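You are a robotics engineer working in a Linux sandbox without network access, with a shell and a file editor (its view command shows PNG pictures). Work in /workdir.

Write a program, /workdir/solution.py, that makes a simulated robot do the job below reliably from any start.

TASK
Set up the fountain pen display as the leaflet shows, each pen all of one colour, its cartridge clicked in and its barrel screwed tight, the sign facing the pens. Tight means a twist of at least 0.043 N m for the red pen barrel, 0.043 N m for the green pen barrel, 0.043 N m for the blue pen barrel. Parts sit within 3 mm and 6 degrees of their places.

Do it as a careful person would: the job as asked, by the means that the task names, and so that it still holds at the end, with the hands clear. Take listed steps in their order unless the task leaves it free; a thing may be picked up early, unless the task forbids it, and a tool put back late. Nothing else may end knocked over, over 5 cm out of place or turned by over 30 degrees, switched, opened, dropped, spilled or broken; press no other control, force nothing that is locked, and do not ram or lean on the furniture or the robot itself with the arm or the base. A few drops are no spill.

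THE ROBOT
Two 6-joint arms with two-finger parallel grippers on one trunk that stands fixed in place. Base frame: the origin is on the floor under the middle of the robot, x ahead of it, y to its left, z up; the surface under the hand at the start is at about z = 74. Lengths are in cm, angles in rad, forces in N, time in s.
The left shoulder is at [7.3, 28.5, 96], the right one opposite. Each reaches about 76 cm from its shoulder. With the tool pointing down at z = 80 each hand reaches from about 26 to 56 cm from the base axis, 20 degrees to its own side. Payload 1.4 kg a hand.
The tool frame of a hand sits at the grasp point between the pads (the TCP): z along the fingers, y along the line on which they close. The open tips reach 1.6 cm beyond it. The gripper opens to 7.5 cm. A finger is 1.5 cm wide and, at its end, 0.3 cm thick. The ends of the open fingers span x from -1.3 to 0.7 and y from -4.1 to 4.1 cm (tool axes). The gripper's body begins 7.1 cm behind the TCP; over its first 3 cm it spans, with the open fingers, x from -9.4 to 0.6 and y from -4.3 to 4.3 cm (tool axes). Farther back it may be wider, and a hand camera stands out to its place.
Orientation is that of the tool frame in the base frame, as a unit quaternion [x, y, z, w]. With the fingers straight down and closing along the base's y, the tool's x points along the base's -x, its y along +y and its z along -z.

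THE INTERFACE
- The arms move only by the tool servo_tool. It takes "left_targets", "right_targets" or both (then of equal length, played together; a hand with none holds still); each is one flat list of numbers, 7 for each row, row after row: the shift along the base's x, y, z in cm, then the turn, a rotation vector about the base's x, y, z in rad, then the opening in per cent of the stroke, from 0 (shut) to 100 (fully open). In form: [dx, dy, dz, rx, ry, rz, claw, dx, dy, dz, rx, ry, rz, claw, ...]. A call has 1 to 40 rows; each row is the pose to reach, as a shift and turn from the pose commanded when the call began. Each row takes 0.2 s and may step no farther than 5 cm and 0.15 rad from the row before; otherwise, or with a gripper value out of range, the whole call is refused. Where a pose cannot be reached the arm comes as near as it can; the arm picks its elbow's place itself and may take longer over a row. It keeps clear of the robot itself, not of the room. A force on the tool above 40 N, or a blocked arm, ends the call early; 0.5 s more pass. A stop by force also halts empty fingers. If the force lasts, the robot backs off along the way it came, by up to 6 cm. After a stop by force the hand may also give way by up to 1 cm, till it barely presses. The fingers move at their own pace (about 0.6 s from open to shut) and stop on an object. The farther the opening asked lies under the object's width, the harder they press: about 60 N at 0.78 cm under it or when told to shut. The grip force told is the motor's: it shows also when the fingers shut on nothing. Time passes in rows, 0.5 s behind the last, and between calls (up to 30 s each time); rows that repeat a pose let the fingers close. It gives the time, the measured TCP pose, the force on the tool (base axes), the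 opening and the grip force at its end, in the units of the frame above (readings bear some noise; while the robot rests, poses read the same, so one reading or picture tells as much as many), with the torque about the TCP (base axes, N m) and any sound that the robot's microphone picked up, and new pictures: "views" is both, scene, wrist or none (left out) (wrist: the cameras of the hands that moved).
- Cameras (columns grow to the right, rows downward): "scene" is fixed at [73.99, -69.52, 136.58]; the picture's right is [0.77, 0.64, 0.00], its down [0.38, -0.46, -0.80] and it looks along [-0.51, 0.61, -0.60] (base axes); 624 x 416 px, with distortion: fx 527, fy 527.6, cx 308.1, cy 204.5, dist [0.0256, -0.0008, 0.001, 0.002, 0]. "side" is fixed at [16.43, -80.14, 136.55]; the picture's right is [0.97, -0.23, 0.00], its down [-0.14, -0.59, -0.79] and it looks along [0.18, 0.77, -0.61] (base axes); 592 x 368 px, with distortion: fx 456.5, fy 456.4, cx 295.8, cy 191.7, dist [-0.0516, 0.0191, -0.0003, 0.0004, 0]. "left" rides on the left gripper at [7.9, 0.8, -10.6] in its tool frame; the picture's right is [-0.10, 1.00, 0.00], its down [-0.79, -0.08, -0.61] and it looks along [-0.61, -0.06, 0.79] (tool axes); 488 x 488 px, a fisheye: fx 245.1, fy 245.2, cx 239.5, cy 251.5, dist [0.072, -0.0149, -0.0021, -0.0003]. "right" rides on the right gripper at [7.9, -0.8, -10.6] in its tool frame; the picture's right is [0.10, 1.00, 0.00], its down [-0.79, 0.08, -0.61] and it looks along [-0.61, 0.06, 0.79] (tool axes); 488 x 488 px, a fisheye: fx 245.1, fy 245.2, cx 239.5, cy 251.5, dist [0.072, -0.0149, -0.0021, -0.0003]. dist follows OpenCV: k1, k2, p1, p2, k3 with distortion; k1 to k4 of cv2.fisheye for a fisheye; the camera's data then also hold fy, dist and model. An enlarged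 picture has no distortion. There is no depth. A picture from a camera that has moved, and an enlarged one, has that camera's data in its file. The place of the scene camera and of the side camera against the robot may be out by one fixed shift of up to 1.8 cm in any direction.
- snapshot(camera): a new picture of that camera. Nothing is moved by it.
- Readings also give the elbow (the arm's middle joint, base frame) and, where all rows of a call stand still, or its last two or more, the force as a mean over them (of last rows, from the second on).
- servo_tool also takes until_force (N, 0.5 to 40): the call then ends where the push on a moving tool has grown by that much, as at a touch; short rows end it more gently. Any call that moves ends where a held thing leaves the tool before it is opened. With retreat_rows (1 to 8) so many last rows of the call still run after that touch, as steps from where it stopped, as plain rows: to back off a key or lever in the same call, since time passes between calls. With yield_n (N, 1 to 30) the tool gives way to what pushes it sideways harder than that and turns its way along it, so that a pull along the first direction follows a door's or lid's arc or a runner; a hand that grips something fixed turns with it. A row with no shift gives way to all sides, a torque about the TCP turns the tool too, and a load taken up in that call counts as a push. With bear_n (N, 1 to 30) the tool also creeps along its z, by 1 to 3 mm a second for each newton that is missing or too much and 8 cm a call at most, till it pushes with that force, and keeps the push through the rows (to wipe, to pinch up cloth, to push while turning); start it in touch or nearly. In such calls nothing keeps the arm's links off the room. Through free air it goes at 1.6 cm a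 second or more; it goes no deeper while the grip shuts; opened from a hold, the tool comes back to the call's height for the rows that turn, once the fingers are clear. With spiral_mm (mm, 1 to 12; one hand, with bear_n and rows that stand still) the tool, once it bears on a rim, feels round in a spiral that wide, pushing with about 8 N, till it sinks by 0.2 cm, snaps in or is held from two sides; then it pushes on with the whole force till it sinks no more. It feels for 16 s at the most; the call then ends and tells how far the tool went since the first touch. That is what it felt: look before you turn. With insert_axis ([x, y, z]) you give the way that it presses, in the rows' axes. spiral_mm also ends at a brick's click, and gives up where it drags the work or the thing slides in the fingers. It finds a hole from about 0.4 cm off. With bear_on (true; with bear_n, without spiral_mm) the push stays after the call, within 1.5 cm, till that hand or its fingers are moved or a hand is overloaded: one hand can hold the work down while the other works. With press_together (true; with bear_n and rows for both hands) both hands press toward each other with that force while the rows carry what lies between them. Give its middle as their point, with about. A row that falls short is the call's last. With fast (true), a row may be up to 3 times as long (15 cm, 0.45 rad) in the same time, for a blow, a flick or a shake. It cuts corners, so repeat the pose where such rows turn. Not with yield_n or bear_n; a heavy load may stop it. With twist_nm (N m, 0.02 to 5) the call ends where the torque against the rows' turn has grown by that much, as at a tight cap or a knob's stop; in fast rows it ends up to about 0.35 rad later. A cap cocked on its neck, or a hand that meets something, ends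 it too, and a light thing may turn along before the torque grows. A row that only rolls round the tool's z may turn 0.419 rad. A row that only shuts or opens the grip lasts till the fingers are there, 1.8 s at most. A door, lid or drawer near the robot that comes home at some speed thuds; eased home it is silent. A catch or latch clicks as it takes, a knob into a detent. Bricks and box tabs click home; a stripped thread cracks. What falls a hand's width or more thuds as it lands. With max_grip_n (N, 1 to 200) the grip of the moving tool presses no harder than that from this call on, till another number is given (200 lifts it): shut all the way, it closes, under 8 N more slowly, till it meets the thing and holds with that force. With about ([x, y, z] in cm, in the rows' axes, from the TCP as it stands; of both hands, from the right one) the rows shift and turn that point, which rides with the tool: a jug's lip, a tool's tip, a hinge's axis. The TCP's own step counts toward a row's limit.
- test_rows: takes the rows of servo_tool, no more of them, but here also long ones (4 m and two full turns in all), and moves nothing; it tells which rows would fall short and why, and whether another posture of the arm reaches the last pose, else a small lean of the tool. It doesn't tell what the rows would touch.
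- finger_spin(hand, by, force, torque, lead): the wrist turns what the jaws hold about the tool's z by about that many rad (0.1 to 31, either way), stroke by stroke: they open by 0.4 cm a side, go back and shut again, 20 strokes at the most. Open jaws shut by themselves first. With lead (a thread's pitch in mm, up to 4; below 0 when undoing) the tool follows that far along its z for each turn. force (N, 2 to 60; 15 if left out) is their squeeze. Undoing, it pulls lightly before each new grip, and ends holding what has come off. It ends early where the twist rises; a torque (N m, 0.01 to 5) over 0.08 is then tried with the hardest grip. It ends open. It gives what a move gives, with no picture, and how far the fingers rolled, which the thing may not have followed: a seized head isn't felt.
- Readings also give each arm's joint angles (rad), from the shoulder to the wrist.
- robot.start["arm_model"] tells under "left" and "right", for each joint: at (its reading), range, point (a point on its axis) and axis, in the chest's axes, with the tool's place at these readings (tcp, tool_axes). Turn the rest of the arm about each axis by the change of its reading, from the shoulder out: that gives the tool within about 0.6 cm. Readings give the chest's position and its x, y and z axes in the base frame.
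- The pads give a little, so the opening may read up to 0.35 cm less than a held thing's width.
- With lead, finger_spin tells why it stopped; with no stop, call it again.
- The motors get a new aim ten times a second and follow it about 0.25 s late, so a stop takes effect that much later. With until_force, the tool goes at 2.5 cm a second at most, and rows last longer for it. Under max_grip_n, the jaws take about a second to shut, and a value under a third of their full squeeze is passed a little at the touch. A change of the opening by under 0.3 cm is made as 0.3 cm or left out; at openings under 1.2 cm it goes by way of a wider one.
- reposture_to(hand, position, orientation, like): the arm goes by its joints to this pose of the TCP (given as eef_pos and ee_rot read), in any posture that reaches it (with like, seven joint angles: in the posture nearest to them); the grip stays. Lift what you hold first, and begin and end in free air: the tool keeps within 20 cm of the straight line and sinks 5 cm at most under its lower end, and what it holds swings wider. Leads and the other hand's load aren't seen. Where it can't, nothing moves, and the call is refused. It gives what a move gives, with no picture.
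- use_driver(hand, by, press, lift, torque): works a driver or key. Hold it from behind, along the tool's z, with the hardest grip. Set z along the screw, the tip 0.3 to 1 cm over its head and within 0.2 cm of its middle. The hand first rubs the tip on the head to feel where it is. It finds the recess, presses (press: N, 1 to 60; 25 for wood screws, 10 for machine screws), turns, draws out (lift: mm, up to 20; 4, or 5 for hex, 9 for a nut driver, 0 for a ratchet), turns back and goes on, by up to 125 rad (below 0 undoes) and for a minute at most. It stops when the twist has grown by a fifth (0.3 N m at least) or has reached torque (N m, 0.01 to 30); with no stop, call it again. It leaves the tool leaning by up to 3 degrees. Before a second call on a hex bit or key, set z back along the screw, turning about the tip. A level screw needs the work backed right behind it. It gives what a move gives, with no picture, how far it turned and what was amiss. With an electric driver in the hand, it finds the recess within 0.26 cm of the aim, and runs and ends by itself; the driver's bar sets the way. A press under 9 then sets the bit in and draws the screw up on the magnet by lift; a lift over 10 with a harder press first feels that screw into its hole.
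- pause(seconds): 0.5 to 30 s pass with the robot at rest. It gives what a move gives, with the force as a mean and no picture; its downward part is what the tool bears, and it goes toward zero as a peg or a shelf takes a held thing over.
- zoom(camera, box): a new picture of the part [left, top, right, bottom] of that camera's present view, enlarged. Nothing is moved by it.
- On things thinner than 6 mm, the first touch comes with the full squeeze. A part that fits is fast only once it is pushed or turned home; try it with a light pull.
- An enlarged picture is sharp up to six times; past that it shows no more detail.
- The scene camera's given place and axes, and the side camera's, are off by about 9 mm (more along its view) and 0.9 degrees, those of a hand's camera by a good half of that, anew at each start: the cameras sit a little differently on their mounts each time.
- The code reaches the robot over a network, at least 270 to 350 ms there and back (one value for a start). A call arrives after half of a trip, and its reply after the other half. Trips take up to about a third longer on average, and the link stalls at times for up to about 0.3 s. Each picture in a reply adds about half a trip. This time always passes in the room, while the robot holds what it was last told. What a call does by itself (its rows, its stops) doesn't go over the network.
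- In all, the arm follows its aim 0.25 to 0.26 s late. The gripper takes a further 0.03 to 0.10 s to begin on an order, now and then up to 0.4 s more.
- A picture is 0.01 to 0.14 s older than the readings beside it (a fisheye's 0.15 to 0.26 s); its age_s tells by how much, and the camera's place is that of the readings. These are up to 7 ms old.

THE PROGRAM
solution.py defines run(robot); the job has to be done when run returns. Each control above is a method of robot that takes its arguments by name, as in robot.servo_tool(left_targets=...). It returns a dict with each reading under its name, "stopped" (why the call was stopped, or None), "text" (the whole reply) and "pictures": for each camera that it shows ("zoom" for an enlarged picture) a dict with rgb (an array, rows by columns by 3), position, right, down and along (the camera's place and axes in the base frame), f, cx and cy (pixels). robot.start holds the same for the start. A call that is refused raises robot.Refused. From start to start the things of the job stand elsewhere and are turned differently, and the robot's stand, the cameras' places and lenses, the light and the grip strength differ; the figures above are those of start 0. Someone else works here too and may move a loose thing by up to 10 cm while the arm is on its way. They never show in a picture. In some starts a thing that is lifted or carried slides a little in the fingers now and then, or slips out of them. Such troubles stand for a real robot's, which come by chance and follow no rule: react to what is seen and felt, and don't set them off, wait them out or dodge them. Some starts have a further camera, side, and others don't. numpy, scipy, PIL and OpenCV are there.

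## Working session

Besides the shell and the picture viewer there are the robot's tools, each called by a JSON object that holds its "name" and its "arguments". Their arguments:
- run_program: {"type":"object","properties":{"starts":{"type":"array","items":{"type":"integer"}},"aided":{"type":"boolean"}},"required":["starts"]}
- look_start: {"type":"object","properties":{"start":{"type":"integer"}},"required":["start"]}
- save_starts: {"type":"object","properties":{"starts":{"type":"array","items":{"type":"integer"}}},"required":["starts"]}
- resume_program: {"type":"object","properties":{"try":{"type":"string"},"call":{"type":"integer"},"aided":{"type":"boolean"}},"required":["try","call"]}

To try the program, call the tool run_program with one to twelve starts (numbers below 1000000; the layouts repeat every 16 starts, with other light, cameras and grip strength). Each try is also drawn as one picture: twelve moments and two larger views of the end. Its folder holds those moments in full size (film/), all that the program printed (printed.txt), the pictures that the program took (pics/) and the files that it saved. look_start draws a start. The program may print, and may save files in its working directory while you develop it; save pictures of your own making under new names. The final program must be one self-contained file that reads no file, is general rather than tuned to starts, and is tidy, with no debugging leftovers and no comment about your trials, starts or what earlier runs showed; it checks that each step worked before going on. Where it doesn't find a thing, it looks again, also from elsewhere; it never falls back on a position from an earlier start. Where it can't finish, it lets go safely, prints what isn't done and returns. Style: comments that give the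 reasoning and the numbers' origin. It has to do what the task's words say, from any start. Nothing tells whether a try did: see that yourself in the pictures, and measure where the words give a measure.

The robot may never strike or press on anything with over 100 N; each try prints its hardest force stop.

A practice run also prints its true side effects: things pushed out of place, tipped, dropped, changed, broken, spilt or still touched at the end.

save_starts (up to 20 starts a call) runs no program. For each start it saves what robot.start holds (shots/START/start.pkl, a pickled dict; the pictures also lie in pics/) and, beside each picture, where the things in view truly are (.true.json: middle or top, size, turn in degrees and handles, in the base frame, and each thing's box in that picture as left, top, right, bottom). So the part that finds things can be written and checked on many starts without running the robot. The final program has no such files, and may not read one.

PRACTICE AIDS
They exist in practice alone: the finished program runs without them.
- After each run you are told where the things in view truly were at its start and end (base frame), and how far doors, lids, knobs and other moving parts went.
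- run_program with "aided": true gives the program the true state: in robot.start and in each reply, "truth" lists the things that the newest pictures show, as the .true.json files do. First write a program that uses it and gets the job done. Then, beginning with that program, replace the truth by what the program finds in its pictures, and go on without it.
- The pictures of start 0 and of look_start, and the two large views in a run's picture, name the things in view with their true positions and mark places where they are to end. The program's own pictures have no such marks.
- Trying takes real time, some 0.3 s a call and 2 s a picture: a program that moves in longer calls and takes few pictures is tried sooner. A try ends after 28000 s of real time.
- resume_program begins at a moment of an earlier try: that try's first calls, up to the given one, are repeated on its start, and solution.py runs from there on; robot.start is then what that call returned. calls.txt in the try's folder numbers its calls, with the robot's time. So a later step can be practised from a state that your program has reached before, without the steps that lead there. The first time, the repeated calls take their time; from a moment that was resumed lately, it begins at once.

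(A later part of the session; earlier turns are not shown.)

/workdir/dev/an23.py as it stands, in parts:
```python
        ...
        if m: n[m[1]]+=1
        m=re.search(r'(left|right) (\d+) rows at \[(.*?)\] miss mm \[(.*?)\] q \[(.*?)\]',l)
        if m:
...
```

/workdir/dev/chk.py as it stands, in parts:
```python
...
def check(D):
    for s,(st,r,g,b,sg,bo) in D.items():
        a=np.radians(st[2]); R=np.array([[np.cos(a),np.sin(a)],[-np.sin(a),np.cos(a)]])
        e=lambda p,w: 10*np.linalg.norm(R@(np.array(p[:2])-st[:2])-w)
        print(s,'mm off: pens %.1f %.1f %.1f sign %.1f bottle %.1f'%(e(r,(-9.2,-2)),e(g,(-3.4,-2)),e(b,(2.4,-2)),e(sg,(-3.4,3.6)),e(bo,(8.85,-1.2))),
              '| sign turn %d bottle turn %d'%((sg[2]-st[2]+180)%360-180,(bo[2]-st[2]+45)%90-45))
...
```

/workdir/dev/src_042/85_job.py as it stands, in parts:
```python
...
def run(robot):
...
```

{"name": "run_program", "arguments": {"starts": [236,237,238,239,252,253,254,255], "aided": false}}

```text
start 236: the program ran to its end; ended at 1809 s after 845 calls; force stops 0; side effects: none; picture: runs/043_start236/film.png
truly, at the start (base frame, cm): wooden pen stand middle [47.3, -7.5, 76.0], turned -83.0 degrees; red nib unit middle [64.7, -4.9, 74.7], turned -121.0 degrees; green nib unit middle [52.9, 17.9, 74.7], turned -3.0 degrees; blue nib unit middle [51.8, 35.3, 74.7], turned 30.0 degrees; header sign middle [48.0, 16.4, 80.6], turned -106.0 degrees; square ink bottle middle [59.0, -13.8, 76.8], turned -165.0 degrees; red ink cartridge middle [56.3, -40.8, 76.9], turned -79.0 degrees; red pen barrel middle [61.2, -34.6, 80.2], turned -79.0 degrees; green ink cartridge middle [54.3, -30.6, 76.9], turned -79.0 degrees; green pen barrel middle [60.2, -29.5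, 80.2], turned -79.0 degrees; blue ink cartridge middle [55.3, -35.7, 76.9], turned -79.0 degrees; blue pen barrel middle [62.2, -39.7, 80.2], turned -79.0 degrees; nib holder middle [44.4, 17.4, 75.9], turned -106.0 degrees; barrel holder middle [58.3, -35.1, 75.8], turned -79.0 degrees
truly, at the end (base frame, cm): wooden pen stand middle [47.3, -7.5, 76.0], turned -83.0 degrees; red nib unit middle [44.1, 1.3, 77.8], turned -27.0 degrees; green nib unit middle [44.8, -4.4, 77.8], turned -27.0 degrees; blue nib unit middle [45.6, -10.2, 77.8], turned 34.0 degrees; header sign middle [50.4, -3.7, 80.5], turned -83.0 degrees; square ink bottle middle [47.3, -16.4, 79.6], turned 97.0 degrees; red ink cartridge middle [44.1, 1.3, 81.7], turned -57.0 degrees; red pen barrel middle [44.1, 1.3, 84.0], turned -58.0 degrees; green ink cartridge middle [44.8, -4.4, 81.7], turned -57.0 degrees; green pen barrel middle [44.8, -4.4, 84.0], turned 3.0 degrees; blue ink cartridge middle [45.6, -10.2, 81.7], turned -72.0 degrees; blue pen barrel middle [45.6, -10.2, 84.0], turned -25.0 degrees
Trouble: the left arm has no room.
Trouble: the left arm did not get there: stopped in row 6 (left hand): the held thing left the tool; the commanded pose is now the measured one.
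Trouble: the right arm did not get there: stopped in row 5 (right hand): the held thing left the tool; the commanded pose is now the measured one.
The display is set up.

start 237: the program ran to its end; ended at 1926 s after 993 calls; force stops 0; side effects: none; picture: runs/043_start237/film.png
truly, at the start (base frame, cm): wooden pen stand middle [57.6, -3.5, 76.0], turned 93.0 degrees; red nib unit middle [45.4, 29.7, 74.7], turned -173.0 degrees; green nib unit middle [59.8, 13.3, 74.7], turned -65.0 degrees; blue nib unit middle [31.7, 27.1, 74.7], turned 165.0 degrees; header sign middle [44.9, 22.3, 80.6], turned -69.0 degrees; square ink bottle middle [40.7, -8.6, 76.8], turned 96.0 degrees; red ink cartridge middle [49.8, -35.3, 76.9], turned -55.0 degrees; red pen barrel middle [51.7, -27.6, 80.2], turned -55.0 degrees; green ink cartridge middle [43.8, -26.8, 76.9], turned -55.0 degrees; green pen barrel middle [48.7, -23.4, 80.2], turned -55.0 degrees; blue ink cartridge middle [46.8, -31.1, 76.9], turned -55.0 degrees; blue pen barrel middle [54.7, -31.9, 80.2], turned -55.0 degrees; nib holder middle [41.4, 21.0, 75.9], turned -69.0 degrees; barrel holder middle [49.2, -29.3, 75.8], turned -55.0 degrees
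truly, at the end (base frame, cm): wooden pen stand middle [57.6, -3.5, 76.0], turned 93.0 degrees; red nib unit middle [60.0, -12.5, 77.8], turned -151.0 degrees; green nib unit middle [59.8, -6.8, 77.8], turned -91.0 degrees; blue nib unit middle [59.5, -1.0, 77.8], turned 28.0 degrees; header sign middle [54.2, -7.0, 80.5], turned 93.0 degrees; square ink bottle middle [58.5, 5.4, 79.6], turned 92.0 degrees; red pen barrel middle [60.0, -12.5, 84.0], turned 32.0 degrees; green pen barrel middle [59.8, -6.8, 84.0], turned 43.0 degrees; blue pen barrel middle [59.5, -1.0, 84.0], turned -60.0 degrees
Trouble: the blue nib unit is not where it was.
Trouble: seen from near, the green nib unit needs another grip.
Trouble: the right hand does not get to where it aims.
Trouble: the right hand does not get to where it aims.
Trouble: the right hand does not get to where it aims.
Trouble: the red barrel rests on the cartridge.
The display is set up.

start 238: the program ran to its end; ended at 1556 s after 753 calls; force stops 0; side effects: none; picture: runs/043_start238/film.png
truly, at the start (base frame, cm): wooden pen stand middle [38.3, -12.2, 76.0], turned 78.0 degrees; red nib unit middle [41.8, 21.0, 74.7], turned -169.0 degrees; green nib unit middle [62.1, 30.9, 74.7], turned -138.0 degrees; blue nib unit middle [64.6, 25.8, 74.7], turned 24.0 degrees; header sign middle [57.6, 20.6, 80.6], turned -112.0 degrees; square ink bottle middle [63.4, -27.0, 76.8], turned 41.0 degrees; red ink cartridge middle [47.7, -45.1, 76.9], turned -99.0 degrees; red pen barrel middle [54.4, -40.9, 80.2], turned -99.0 degrees; green ink cartridge middle [49.4, -34.8, 76.9], turned -99.0 degrees; green pen barrel middle [55.3, -35.8, 80.2], turned -99.0 degrees; blue ink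 cartridge middle [48.5, -40.0, 76.9], turned -99.0 degrees; blue pen barrel middle [53.6, -46.1, 80.2], turned -99.0 degrees; nib holder middle [54.2, 22.0, 75.9], turned -112.0 degrees; barrel holder middle [51.5, -40.4, 75.8], turned -99.0 degrees
truly, at the end (base frame, cm): wooden pen stand middle [38.3, -12.2, 76.0], turned 78.0 degrees; red nib unit middle [38.4, -21.6, 77.8], turned -166.0 degrees; green nib unit middle [39.6, -15.9, 77.8], turned -106.0 degrees; blue nib unit middle [40.8, -10.2, 77.8], turned 76.0 degrees; header sign middle [34.1, -14.8, 80.5], turned 78.0 degrees; square ink bottle middle [41.3, -3.8, 79.6], turned -12.0 degrees; red pen barrel middle [38.4, -21.6, 84.0], turned -15.0 degrees; green ink cartridge middle [39.6, -15.9, 81.7], turned -75.0 degrees; green pen barrel middle [39.6, -15.9, 84.0], turned -45.0 degrees; blue ink cartridge middle [40.8, -10.2, 81.7], turned -61.0 degrees; blue pen barrel middle [40.8, -10.2, 84.0], turned 1.0 degrees
Trouble: the left hand does not get to where it aims.
The display is set up.

start 239: the program ran to its end; ended at 1538 s after 764 calls; force stops 0; side effects: none; picture: runs/043_start239/film.png
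truly, at the start (base frame, cm): wooden pen stand middle [42.6, -8.6, 76.0], turned 173.0 degrees; red nib unit middle [39.8, 32.5, 74.7], turned -63.0 degrees; green nib unit middle [42.4, 6.0, 74.7], turned 134.0 degrees; blue nib unit middle [36.1, 32.4, 74.7], turned -50.0 degrees; header sign middle [54.4, 20.9, 80.6], turned -87.0 degrees; square ink bottle middle [31.2, -38.1, 76.8], turned 146.0 degrees; red ink cartridge middle [48.4, -33.4, 76.9], turned -104.0 degrees; red pen barrel middle [55.4, -29.8, 80.2], turned -104.0 degrees; green ink cartridge middle [50.8, -23.3, 76.9], turned -104.0 degrees; green pen barrel middle [56.7, -24.8, 80.2], turned -104.0 degrees; blue ink cartridge middle [49.6, -28.4, 76.9], turned -104.0 degrees; blue pen barrel middle [54.2, -34.9, 80.2], turned -104.0 degrees; nib holder middle [50.7, 20.7, 75.9], turned -87.0 degrees; barrel holder middle [52.5, -29.1, 75.8], turned -104.0 degrees
truly, at the end (base frame, cm): wooden pen stand middle [42.6, -8.6, 76.0], turned 173.0 degrees; red nib unit middle [52.0, -7.7, 77.8], turned 109.0 degrees; green nib unit middle [46.2, -7.0, 77.8], turned -131.0 degrees; blue nib unit middle [40.5, -6.3, 77.8], turned -131.0 degrees; header sign middle [45.5, -12.8, 80.5], turned 173.0 degrees; square ink bottle middle [34.0, -6.3, 79.6], turned 83.0 degrees; red ink cartridge middle [52.0, -7.7, 81.7], turned -71.0 degrees; red pen barrel middle [52.0, -7.7, 84.0], turned -40.0 degrees; green ink cartridge middle [46.2, -7.0, 81.7], turned -56.0 degrees; green pen barrel middle [46.2, -7.0, 84.0], turned -39.0 degrees; blue ink cartridge middle [40.5, -6.3, 81.7], turned -56.0 degrees; blue pen barrel middle [40.5, -6.3, 84.0], turned 35.0 degrees
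Trouble: the green nib unit is not where it was.
Trouble: the blue nib unit is not where it was.
The display is set up.

start 252: the program ran to its end; ended at 1779 s after 848 calls; force stops 0; side effects: none; picture: runs/043_start252/film.png
truly, at the start (base frame, cm): wooden pen stand middle [47.3, -7.5, 76.0], turned -83.0 degrees; red nib unit middle [64.7, -4.9, 74.7], turned -121.0 degrees; green nib unit middle [52.9, 17.9, 74.7], turned -3.0 degrees; blue nib unit middle [51.8, 35.3, 74.7], turned 30.0 degrees; header sign middle [48.0, 16.4, 80.6], turned -106.0 degrees; square ink bottle middle [59.0, -13.8, 76.8], turned -165.0 degrees; red ink cartridge middle [56.3, -40.8, 76.9], turned -79.0 degrees; red pen barrel middle [61.2, -34.6, 80.2], turned -79.0 degrees; green ink cartridge middle [54.3, -30.6, 76.9], turned -79.0 degrees; green pen barrel middle [60.2, -29.5, 80.2], turned -79.0 degrees; blue ink cartridge middle [55.3, -35.7, 76.9], turned -79.0 degrees; blue pen barrel middle [62.2, -39.7, 80.2], turned -79.0 degrees; nib holder middle [44.4, 17.4, 75.9], turned -106.0 degrees
truly, at the end (base frame, cm): wooden pen stand middle [47.3, -7.5, 76.0], turned -83.0 degrees; red nib unit middle [44.1, 1.3, 77.8], turned -25.0 degrees; green nib unit middle [44.8, -4.4, 77.8], turned -28.0 degrees; blue nib unit middle [45.6, -10.1, 77.8], turned -26.0 degrees; header sign middle [50.5, -3.7, 80.6], turned -83.0 degrees; square ink bottle middle [47.2, -16.5, 79.6], turned -82.0 degrees; red pen barrel middle [44.1, 1.3, 84.0], turned -50.0 degrees; green ink cartridge middle [44.8, -4.4, 81.7], turned -57.0 degrees; green pen barrel middle [44.8, -4.4, 84.0], turned 3.0 degrees; blue pen barrel middle [45.6, -10.1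, 84.0], turned -26.0 degrees
Trouble: the right arm did not get there: stopped in row 12 (right hand): the held thing left the tool; the commanded pose is now the measured one.
The display is set up.

start 253: the program ran to its end; ended at 1848 s after 817 calls; force stops 0; side effects: none; picture: runs/043_start253/film.png
truly, at the start (base frame, cm): wooden pen stand middle [57.6, -3.5, 76.0], turned 93.0 degrees; red nib unit middle [45.4, 29.7, 74.7], turned -173.0 degrees; green nib unit middle [59.8, 13.3, 74.7], turned -65.0 degrees; blue nib unit middle [31.7, 27.1, 74.7], turned 165.0 degrees; header sign middle [44.9, 22.3, 80.6], turned -69.0 degrees; square ink bottle middle [40.7, -8.6, 76.8], turned 96.0 degrees; red ink cartridge middle [49.8, -35.3, 76.9], turned -55.0 degrees; red pen barrel middle [51.7, -27.6, 80.2], turned -55.0 degrees; green ink cartridge middle [43.8, -26.8, 76.9], turned -55.0 degrees; green pen barrel middle [48.7, -23.4, 80.2], turned -55.0 degrees; blue ink cartridge middle [46.8, -31.1, 76.9], turned -55.0 degrees; blue pen barrel middle [54.7, -31.9, 80.2], turned -55.0 degrees; nib holder middle [41.4, 21.0, 75.9], turned -69.0 degrees; barrel holder middle [49.2, -29.3, 75.8], turned -55.0 degrees
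truly, at the end (base frame, cm): wooden pen stand middle [57.6, -3.5, 76.0], turned 93.0 degrees; red nib unit middle [60.1, -12.5, 77.8], turned -151.0 degrees; green nib unit middle [59.8, -6.8, 77.8], turned -151.0 degrees; blue nib unit middle [59.5, -1.0, 77.8], turned -92.0 degrees; header sign middle [54.2, -7.1, 80.5], turned 93.0 degrees; square ink bottle middle [58.5, 5.4, 79.6], turned 93.0 degrees; red pen barrel middle [60.1, -12.5, 84.0], turned 16.0 degrees; green pen barrel middle [59.8, -6.8, 84.0], turned 14.0 degrees; blue pen barrel middle [59.5, -1.0, 84.0], turned -49.0 degrees
Trouble: the blue nib unit is not where it was.
Trouble: the blue nib unit is not where it was.
The display is set up.

start 254: the program ran to its end; ended at 1719 s after 825 calls; force stops 0; side effects: none; picture: runs/043_start254/film.png
truly, at the start (base frame, cm): wooden pen stand middle [38.3, -12.2, 76.0], turned 78.0 degrees; red nib unit middle [41.8, 21.0, 74.7], turned -169.0 degrees; green nib unit middle [62.1, 30.9, 74.7], turned -138.0 degrees; blue nib unit middle [64.6, 25.8, 74.7], turned 24.0 degrees; header sign middle [57.6, 20.6, 80.6], turned -112.0 degrees; square ink bottle middle [63.4, -27.0, 76.8], turned 41.0 degrees; red ink cartridge middle [47.7, -45.1, 76.9], turned -99.0 degrees; red pen barrel middle [54.4, -40.9, 80.2], turned -99.0 degrees; green ink cartridge middle [49.4, -34.8, 76.9], turned -99.0 degrees; green pen barrel middle [55.3, -35.8, 80.2], turned -99.0 degrees; blue ink cartridge middle [48.5, -40.0, 76.9], turned -99.0 degrees; blue pen barrel middle [53.6, -46.1, 80.2], turned -99.0 degrees; barrel holder middle [51.5, -40.4, 75.8], turned -99.0 degrees; nib holder middle [54.2, 22.0, 75.9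], turned -112.0 degrees
truly, at the end (base frame, cm): wooden pen stand middle [38.3, -12.2, 76.0], turned 78.0 degrees; red nib unit middle [38.4, -21.6, 77.8], turned -165.0 degrees; green nib unit middle [39.6, -15.9, 77.8], turned 74.0 degrees; blue nib unit middle [40.8, -10.2, 77.8], turned -165.0 degrees; header sign middle [34.1, -14.8, 80.5], turned 78.0 degrees; square ink bottle middle [41.3, -3.8, 79.6], turned -11.0 degrees; red pen barrel middle [38.4, -21.6, 84.0], turned -4.0 degrees; green ink cartridge middle [39.6, -15.9, 81.7], turned -78.0 degrees; green pen barrel middle [39.6, -15.9, 84.0], turned 10.0 degrees; blue ink cartridge middle [40.8, -10.2, 81.7], turned -61.0 degrees; blue pen barrel middle [40.8, -10.2, 84.0], turned 12.0 degrees
Trouble: the green nib unit is not where it was.
Trouble: the left hand shut to 0.00 cm on the green nib unit.
Trouble: seen from near, the green nib unit needs another grip.
The display is set up.

start 255: the program ran to its end; ended at 1511 s after 683 calls; force stops 0; side effects: none; picture: runs/043_start255/film.png
truly, at the start (base frame, cm): wooden pen stand middle [42.6, -8.6, 76.0], turned 173.0 degrees; red nib unit middle [39.8, 32.5, 74.7], turned -63.0 degrees; green nib unit middle [42.4, 6.0, 74.7], turned 134.0 degrees; blue nib unit middle [36.1, 32.4, 74.7], turned -50.0 degrees; header sign middle [54.4, 20.9, 80.6], turned -87.0 degrees; square ink bottle middle [31.2, -38.1, 76.8], turned 146.0 degrees; red ink cartridge middle [48.4, -33.4, 76.9], turned -104.0 degrees; red pen barrel middle [55.4, -29.8, 80.2], turned -104.0 degrees; green ink cartridge middle [50.8, -23.3, 76.9], turned -104.0 degrees; green pen barrel middle [56.7, -24.8, 80.2], turned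 -104.0 degrees; blue ink cartridge middle [49.6, -28.4, 76.9], turned -104.0 degrees; blue pen barrel middle [54.2, -34.9, 80.2], turned -104.0 degrees; barrel holder middle [52.5, -29.1, 75.8], turned -104.0 degrees; nib holder middle [50.7, 20.7, 75.9], turned -87.0 degrees
truly, at the end (base frame, cm): wooden pen stand middle [42.6, -8.6, 76.0], turned 173.0 degrees; red nib unit middle [52.0, -7.7, 77.8], turned -131.0 degrees; green nib unit middle [46.2, -7.0, 77.8], turned -131.0 degrees; blue nib unit middle [40.5, -6.3, 77.8], turned -11.0 degrees; header sign middle [45.6, -12.6, 80.5], turned 173.0 degrees; square ink bottle middle [34.0, -6.4, 79.6], turned -7.0 degrees; red pen barrel middle [52.0, -7.7, 84.0], turned -39.0 degrees; green ink cartridge middle [46.2, -7.0, 81.7], turned -71.0 degrees; green pen barrel middle [46.2, -7.0, 84.0], turned -41.0 degrees; blue pen barrel middle [40.5, -6.3, 84.0], turned 35.0 degrees
Trouble: the blue nib unit is not where it was.
The display is set up.
```

```bash
cd /workdir && python - <<'E'
import sys; sys.path.insert(0,'dev'); sys.dont_write_bytecode=True
from chk import check
check({236:((47.3,-7.5,-83),(44.1,1.3),(44.8,-4.4),(45.6,-10.2),(50.4,-3.7,-83),(47.3,-16.4,97)),
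237:((57.6,-3.5,93),(60,-12.5),(59.8,-6.8),(59.5,-1),(54.2,-7,93),(58.5,5.4,92)),
238:((38.3,-12.2,78),(38.4,-21.6),(39.6,-15.9),(40.8,-10.2),(34.1,-14.8,78),(41.3,-3.8,-12)),
239:((42.6,-8.6,173),(52,-7.7),(46.2,-7),(40.5,-6.3),(45.5,-12.8,173),(34,-6.3,83)),
252:((47.3,-7.5,-83),(44.1,1.3),(44.8,-4.4),(45.6,-10.1),(50.5,-3.7,-83),(47.2,-16.5,-82)),
253:((57.6,-3.5,93),(60.1,-12.5),(59.8,-6.8),(59.5,-1),(54.2,-7.1,93),(58.5,5.4,93)),
254:((38.3,-12.2,78),(38.4,-21.6),(39.6,-15.9),(40.8,-10.2),(34.1,-14.8,78),(41.3,-3.8,-11)),
255:((42.6,-8.6,173),(52,-7.7),(46.2,-7),(40.5,-6.3),(45.6,-12.6,173),(34,-6.4,-7))})
E
for s in 042_start230 043_start236 043_start252; do echo == $s; grep pause runs/$s/calls.txt | tr '\n' ';'; echo; ls runs/$s/pics | wc -l;  ls runs/$s/pics | head -4; done
cat runs/04[23]_*/printed.txt | sed -E 's/(red|green|blue) //; s/(left|right) //g; s/row [0-9]+//' | sort | uniq -c | sort -rn; for d in runs/04[23]_*; do cmp -s $d/solution.py solution.py || echo differs $d; done
```

```text
236 mm off: pens 1.3 1.1 0.7 sign 0.6 bottle 1.2 | sign turn 0 bottle turn 0
237 mm off: pens 1.1 0.3 0.3 sign 0.9 bottle 1.6 | sign turn 0 bottle turn -1
238 mm off: pens 0.6 0.7 0.8 sign 0.4 bottle 0.2 | sign turn 0 bottle turn 0
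239 mm off: pens 0.4 0.3 0.4 sign 2.2 bottle 0.5 | sign turn 0 bottle turn 0
252 mm off: pens 1.3 1.1 0.3 sign 0.4 bottle 0.7 | sign turn 0 bottle turn 1
253 mm off: pens 0.9 0.3 0.3 sign 0.2 bottle 1.6 | sign turn 0 bottle turn 0
254 mm off: pens 0.6 0.7 0.8 sign 0.4 bottle 0.2 | sign turn 0 bottle turn 1
255 mm off: pens 0.4 0.3 0.4 sign 0.7 bottle 0.8 | sign turn 0 bottle turn 0
== 042_start230
158 311.3 s pause;880 1825.6 s pause;
866
000_left.json
000_left.png
000_right.json
000_right.png
== 043_start236
61 145.5 s pause;64 150.4 s pause;147 308.0 s pause;774 1691.4 s pause;
778
000_left.json
000_left.png
000_right.json
000_right.png
== 043_start252
151 317.9 s pause;
790
000_left.json
000_left.png
000_right.json
000_right.png
     20 The display is set up.
     12 Trouble: the nib unit is not where it was.
      6 Trouble: the hand does not get to where it aims.
      5 Trouble: the barrel rests on the cartridge.
      5 Trouble: the arm did not get there: stopped in  (hand): the held thing the tool; the commanded pose is now the measuone.
      3 Trouble: the hand shut to 0.00 cm on the nib unit.
      3 Trouble: seen from near, the nib unit needs another grip.
      2 Trouble: the arm has no room.
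      1 Trouble: the sign does not sit right.
      1 Trouble: the bottle does not go into its place.
      1 Trouble: the barrel does not go into its place.
```

```bash
cd /workdir && python - <<'E'
import glob,os,cv2,numpy as np,re
def near(run,call,before=2,after=4):
    calls=[l.split() for l in open(f'runs/{run}/calls.txt') if l[0].isdigit()]
    fs=sorted(glob.glob(f'runs/{run}/pics/*.png'),key=lambda f:int(os.path.basename(f).split('_')[0]))
    print(run,call,len(calls),[os.path.basename(f) for f in fs[-2:]], sum(c[3] in('zoom','snapshot') for c in calls), len(fs))
    a=[f for f in fs if int(os.path.basename(f).split('_')[0])<call][-before:]
    b=[f for f in fs if int(os.path.basename(f).split('_')[0])>call][:after]
    row=[]
    for f in a+b:
        im=cv2.resize(cv2.imread(f),(250,220),interpolation=cv2.INTER_AREA)
        cv2.putText(im,run[-3:]+' '+os.path.basename(f)[:-4],(3,14),0,0.45,(0,255,255),1); row.append(im)
    return np.hstack(row)
cv2.imwrite('dev/a.png',np.vstack([near('042_start230',158),near('043_start236',147),near('043_start236',774),near('043_start252',151)]))
E
```

```text
042_start230 158 942 ['1003_zoom.png', '1004_zoom.png'] 429 433
043_start236 147 845 ['902_zoom.png', '903_zoom.png'] 385 389
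043_start236 774 845 ['902_zoom.png', '903_zoom.png'] 385 389
043_start252 151 848 ['908_zoom.png', '909_zoom.png'] 391 395
```

View /workdir/dev/a.png

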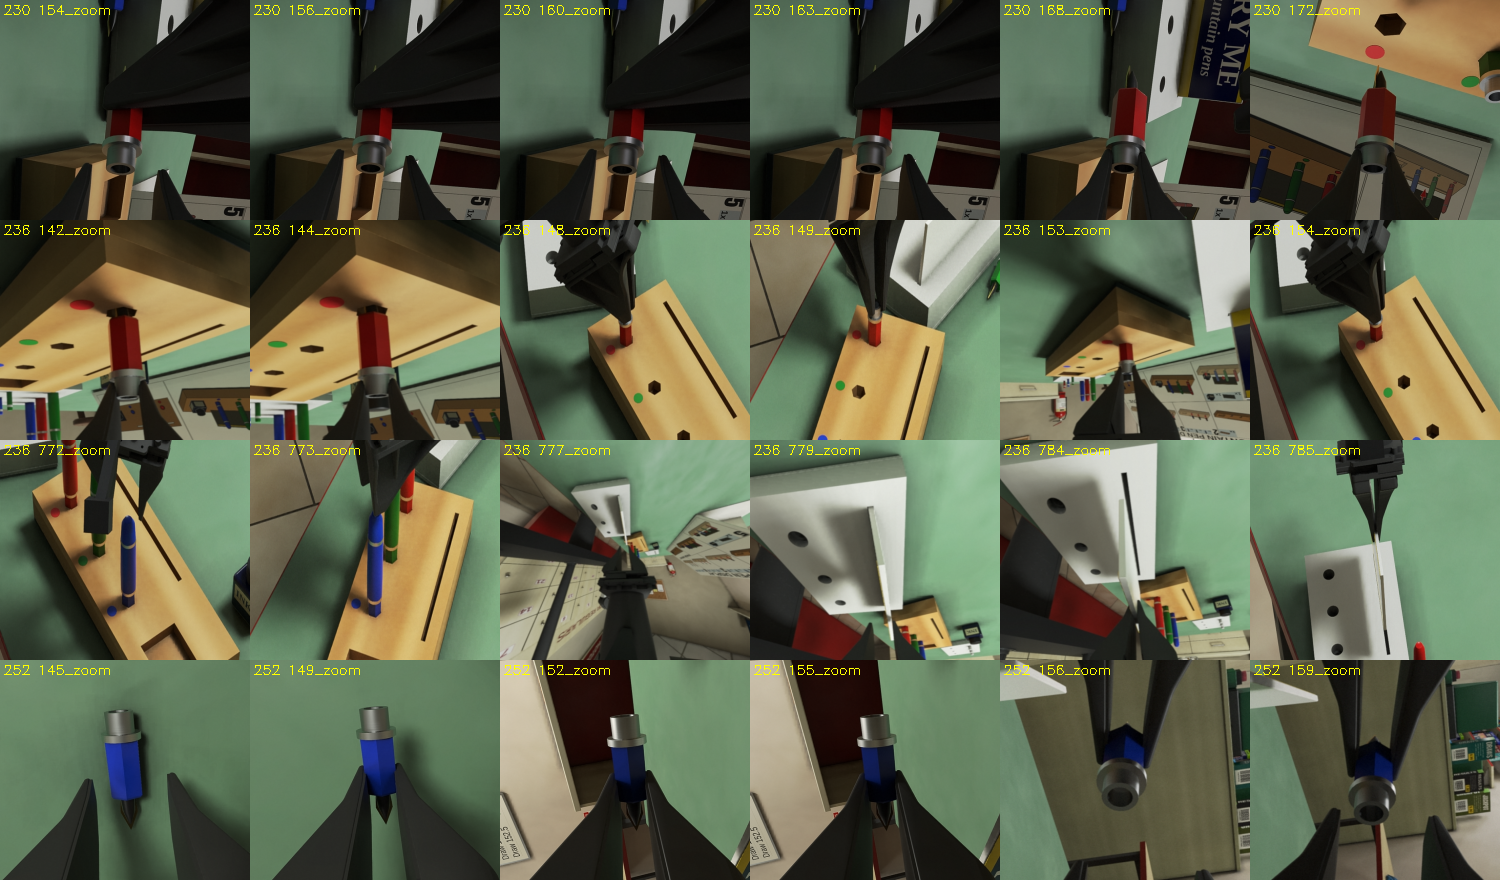

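```bash
cd /workdir && python - <<'E'
import glob,os,cv2,numpy as np,re
def near(run,call,before=2,after=4):
    calls=[l.split() for l in open(f'runs/{run}/calls.txt') if l[0].isdigit()]
    fs=[f for f in sorted(glob.glob(f'runs/{run}/pics/*.png'),key=lambda f:int(os.path.basename(f).split('_')[0])) if not os.path.basename(f).startswith('000')]
    pc=[int(c[0]) for c in calls if c[3] in('zoom','snapshot')]
    assert len(pc)==len(fs)
    k=sum(c<call for c in pc); row=[]
    for f,c in list(zip(fs,pc))[k-before:k+after]:
        im=cv2.resize(cv2.imread(f),(220,200),interpolation=cv2.INTER_AREA)
        cv2.putText(im,'%s call %d'%(run[-3:],c),(3,14),0,0.45,(0,255,255),1); row.append(im)
    return np.hstack(row)
cv2.imwrite('dev/a.png',np.vstack([near(r,c,1,6) for r,c in [('042_start230',158),('042_start235',66),('043_start236',147),('043_start236',774),('043_start252',151)]]))
E
```

```text
(no output)
```

View /workdir/dev/a.png

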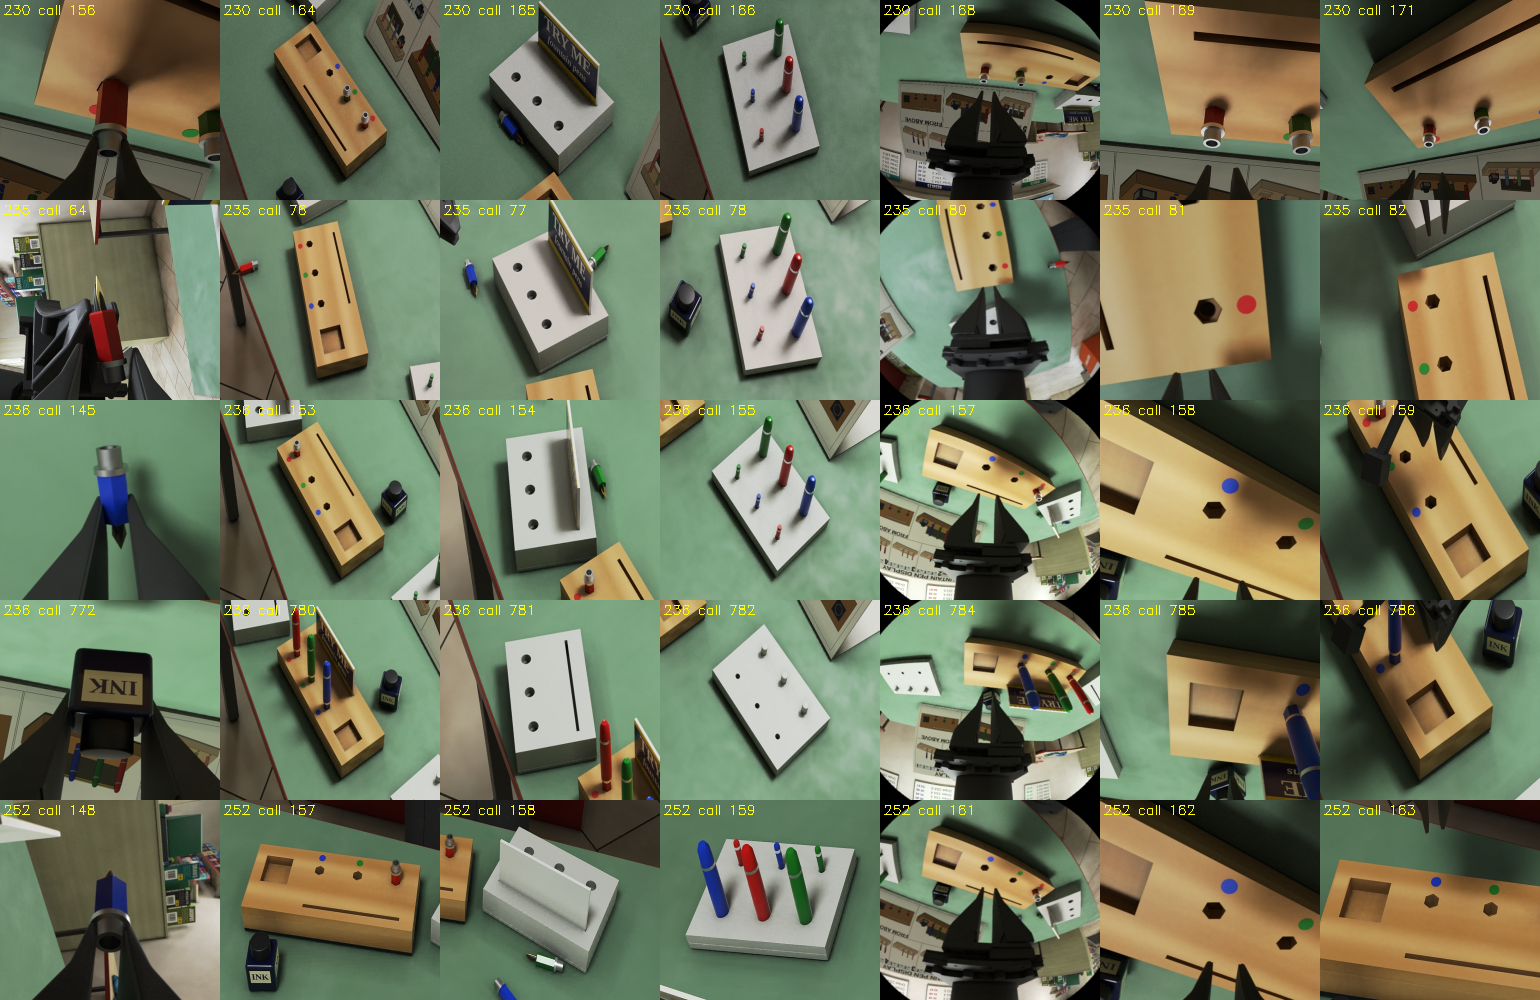

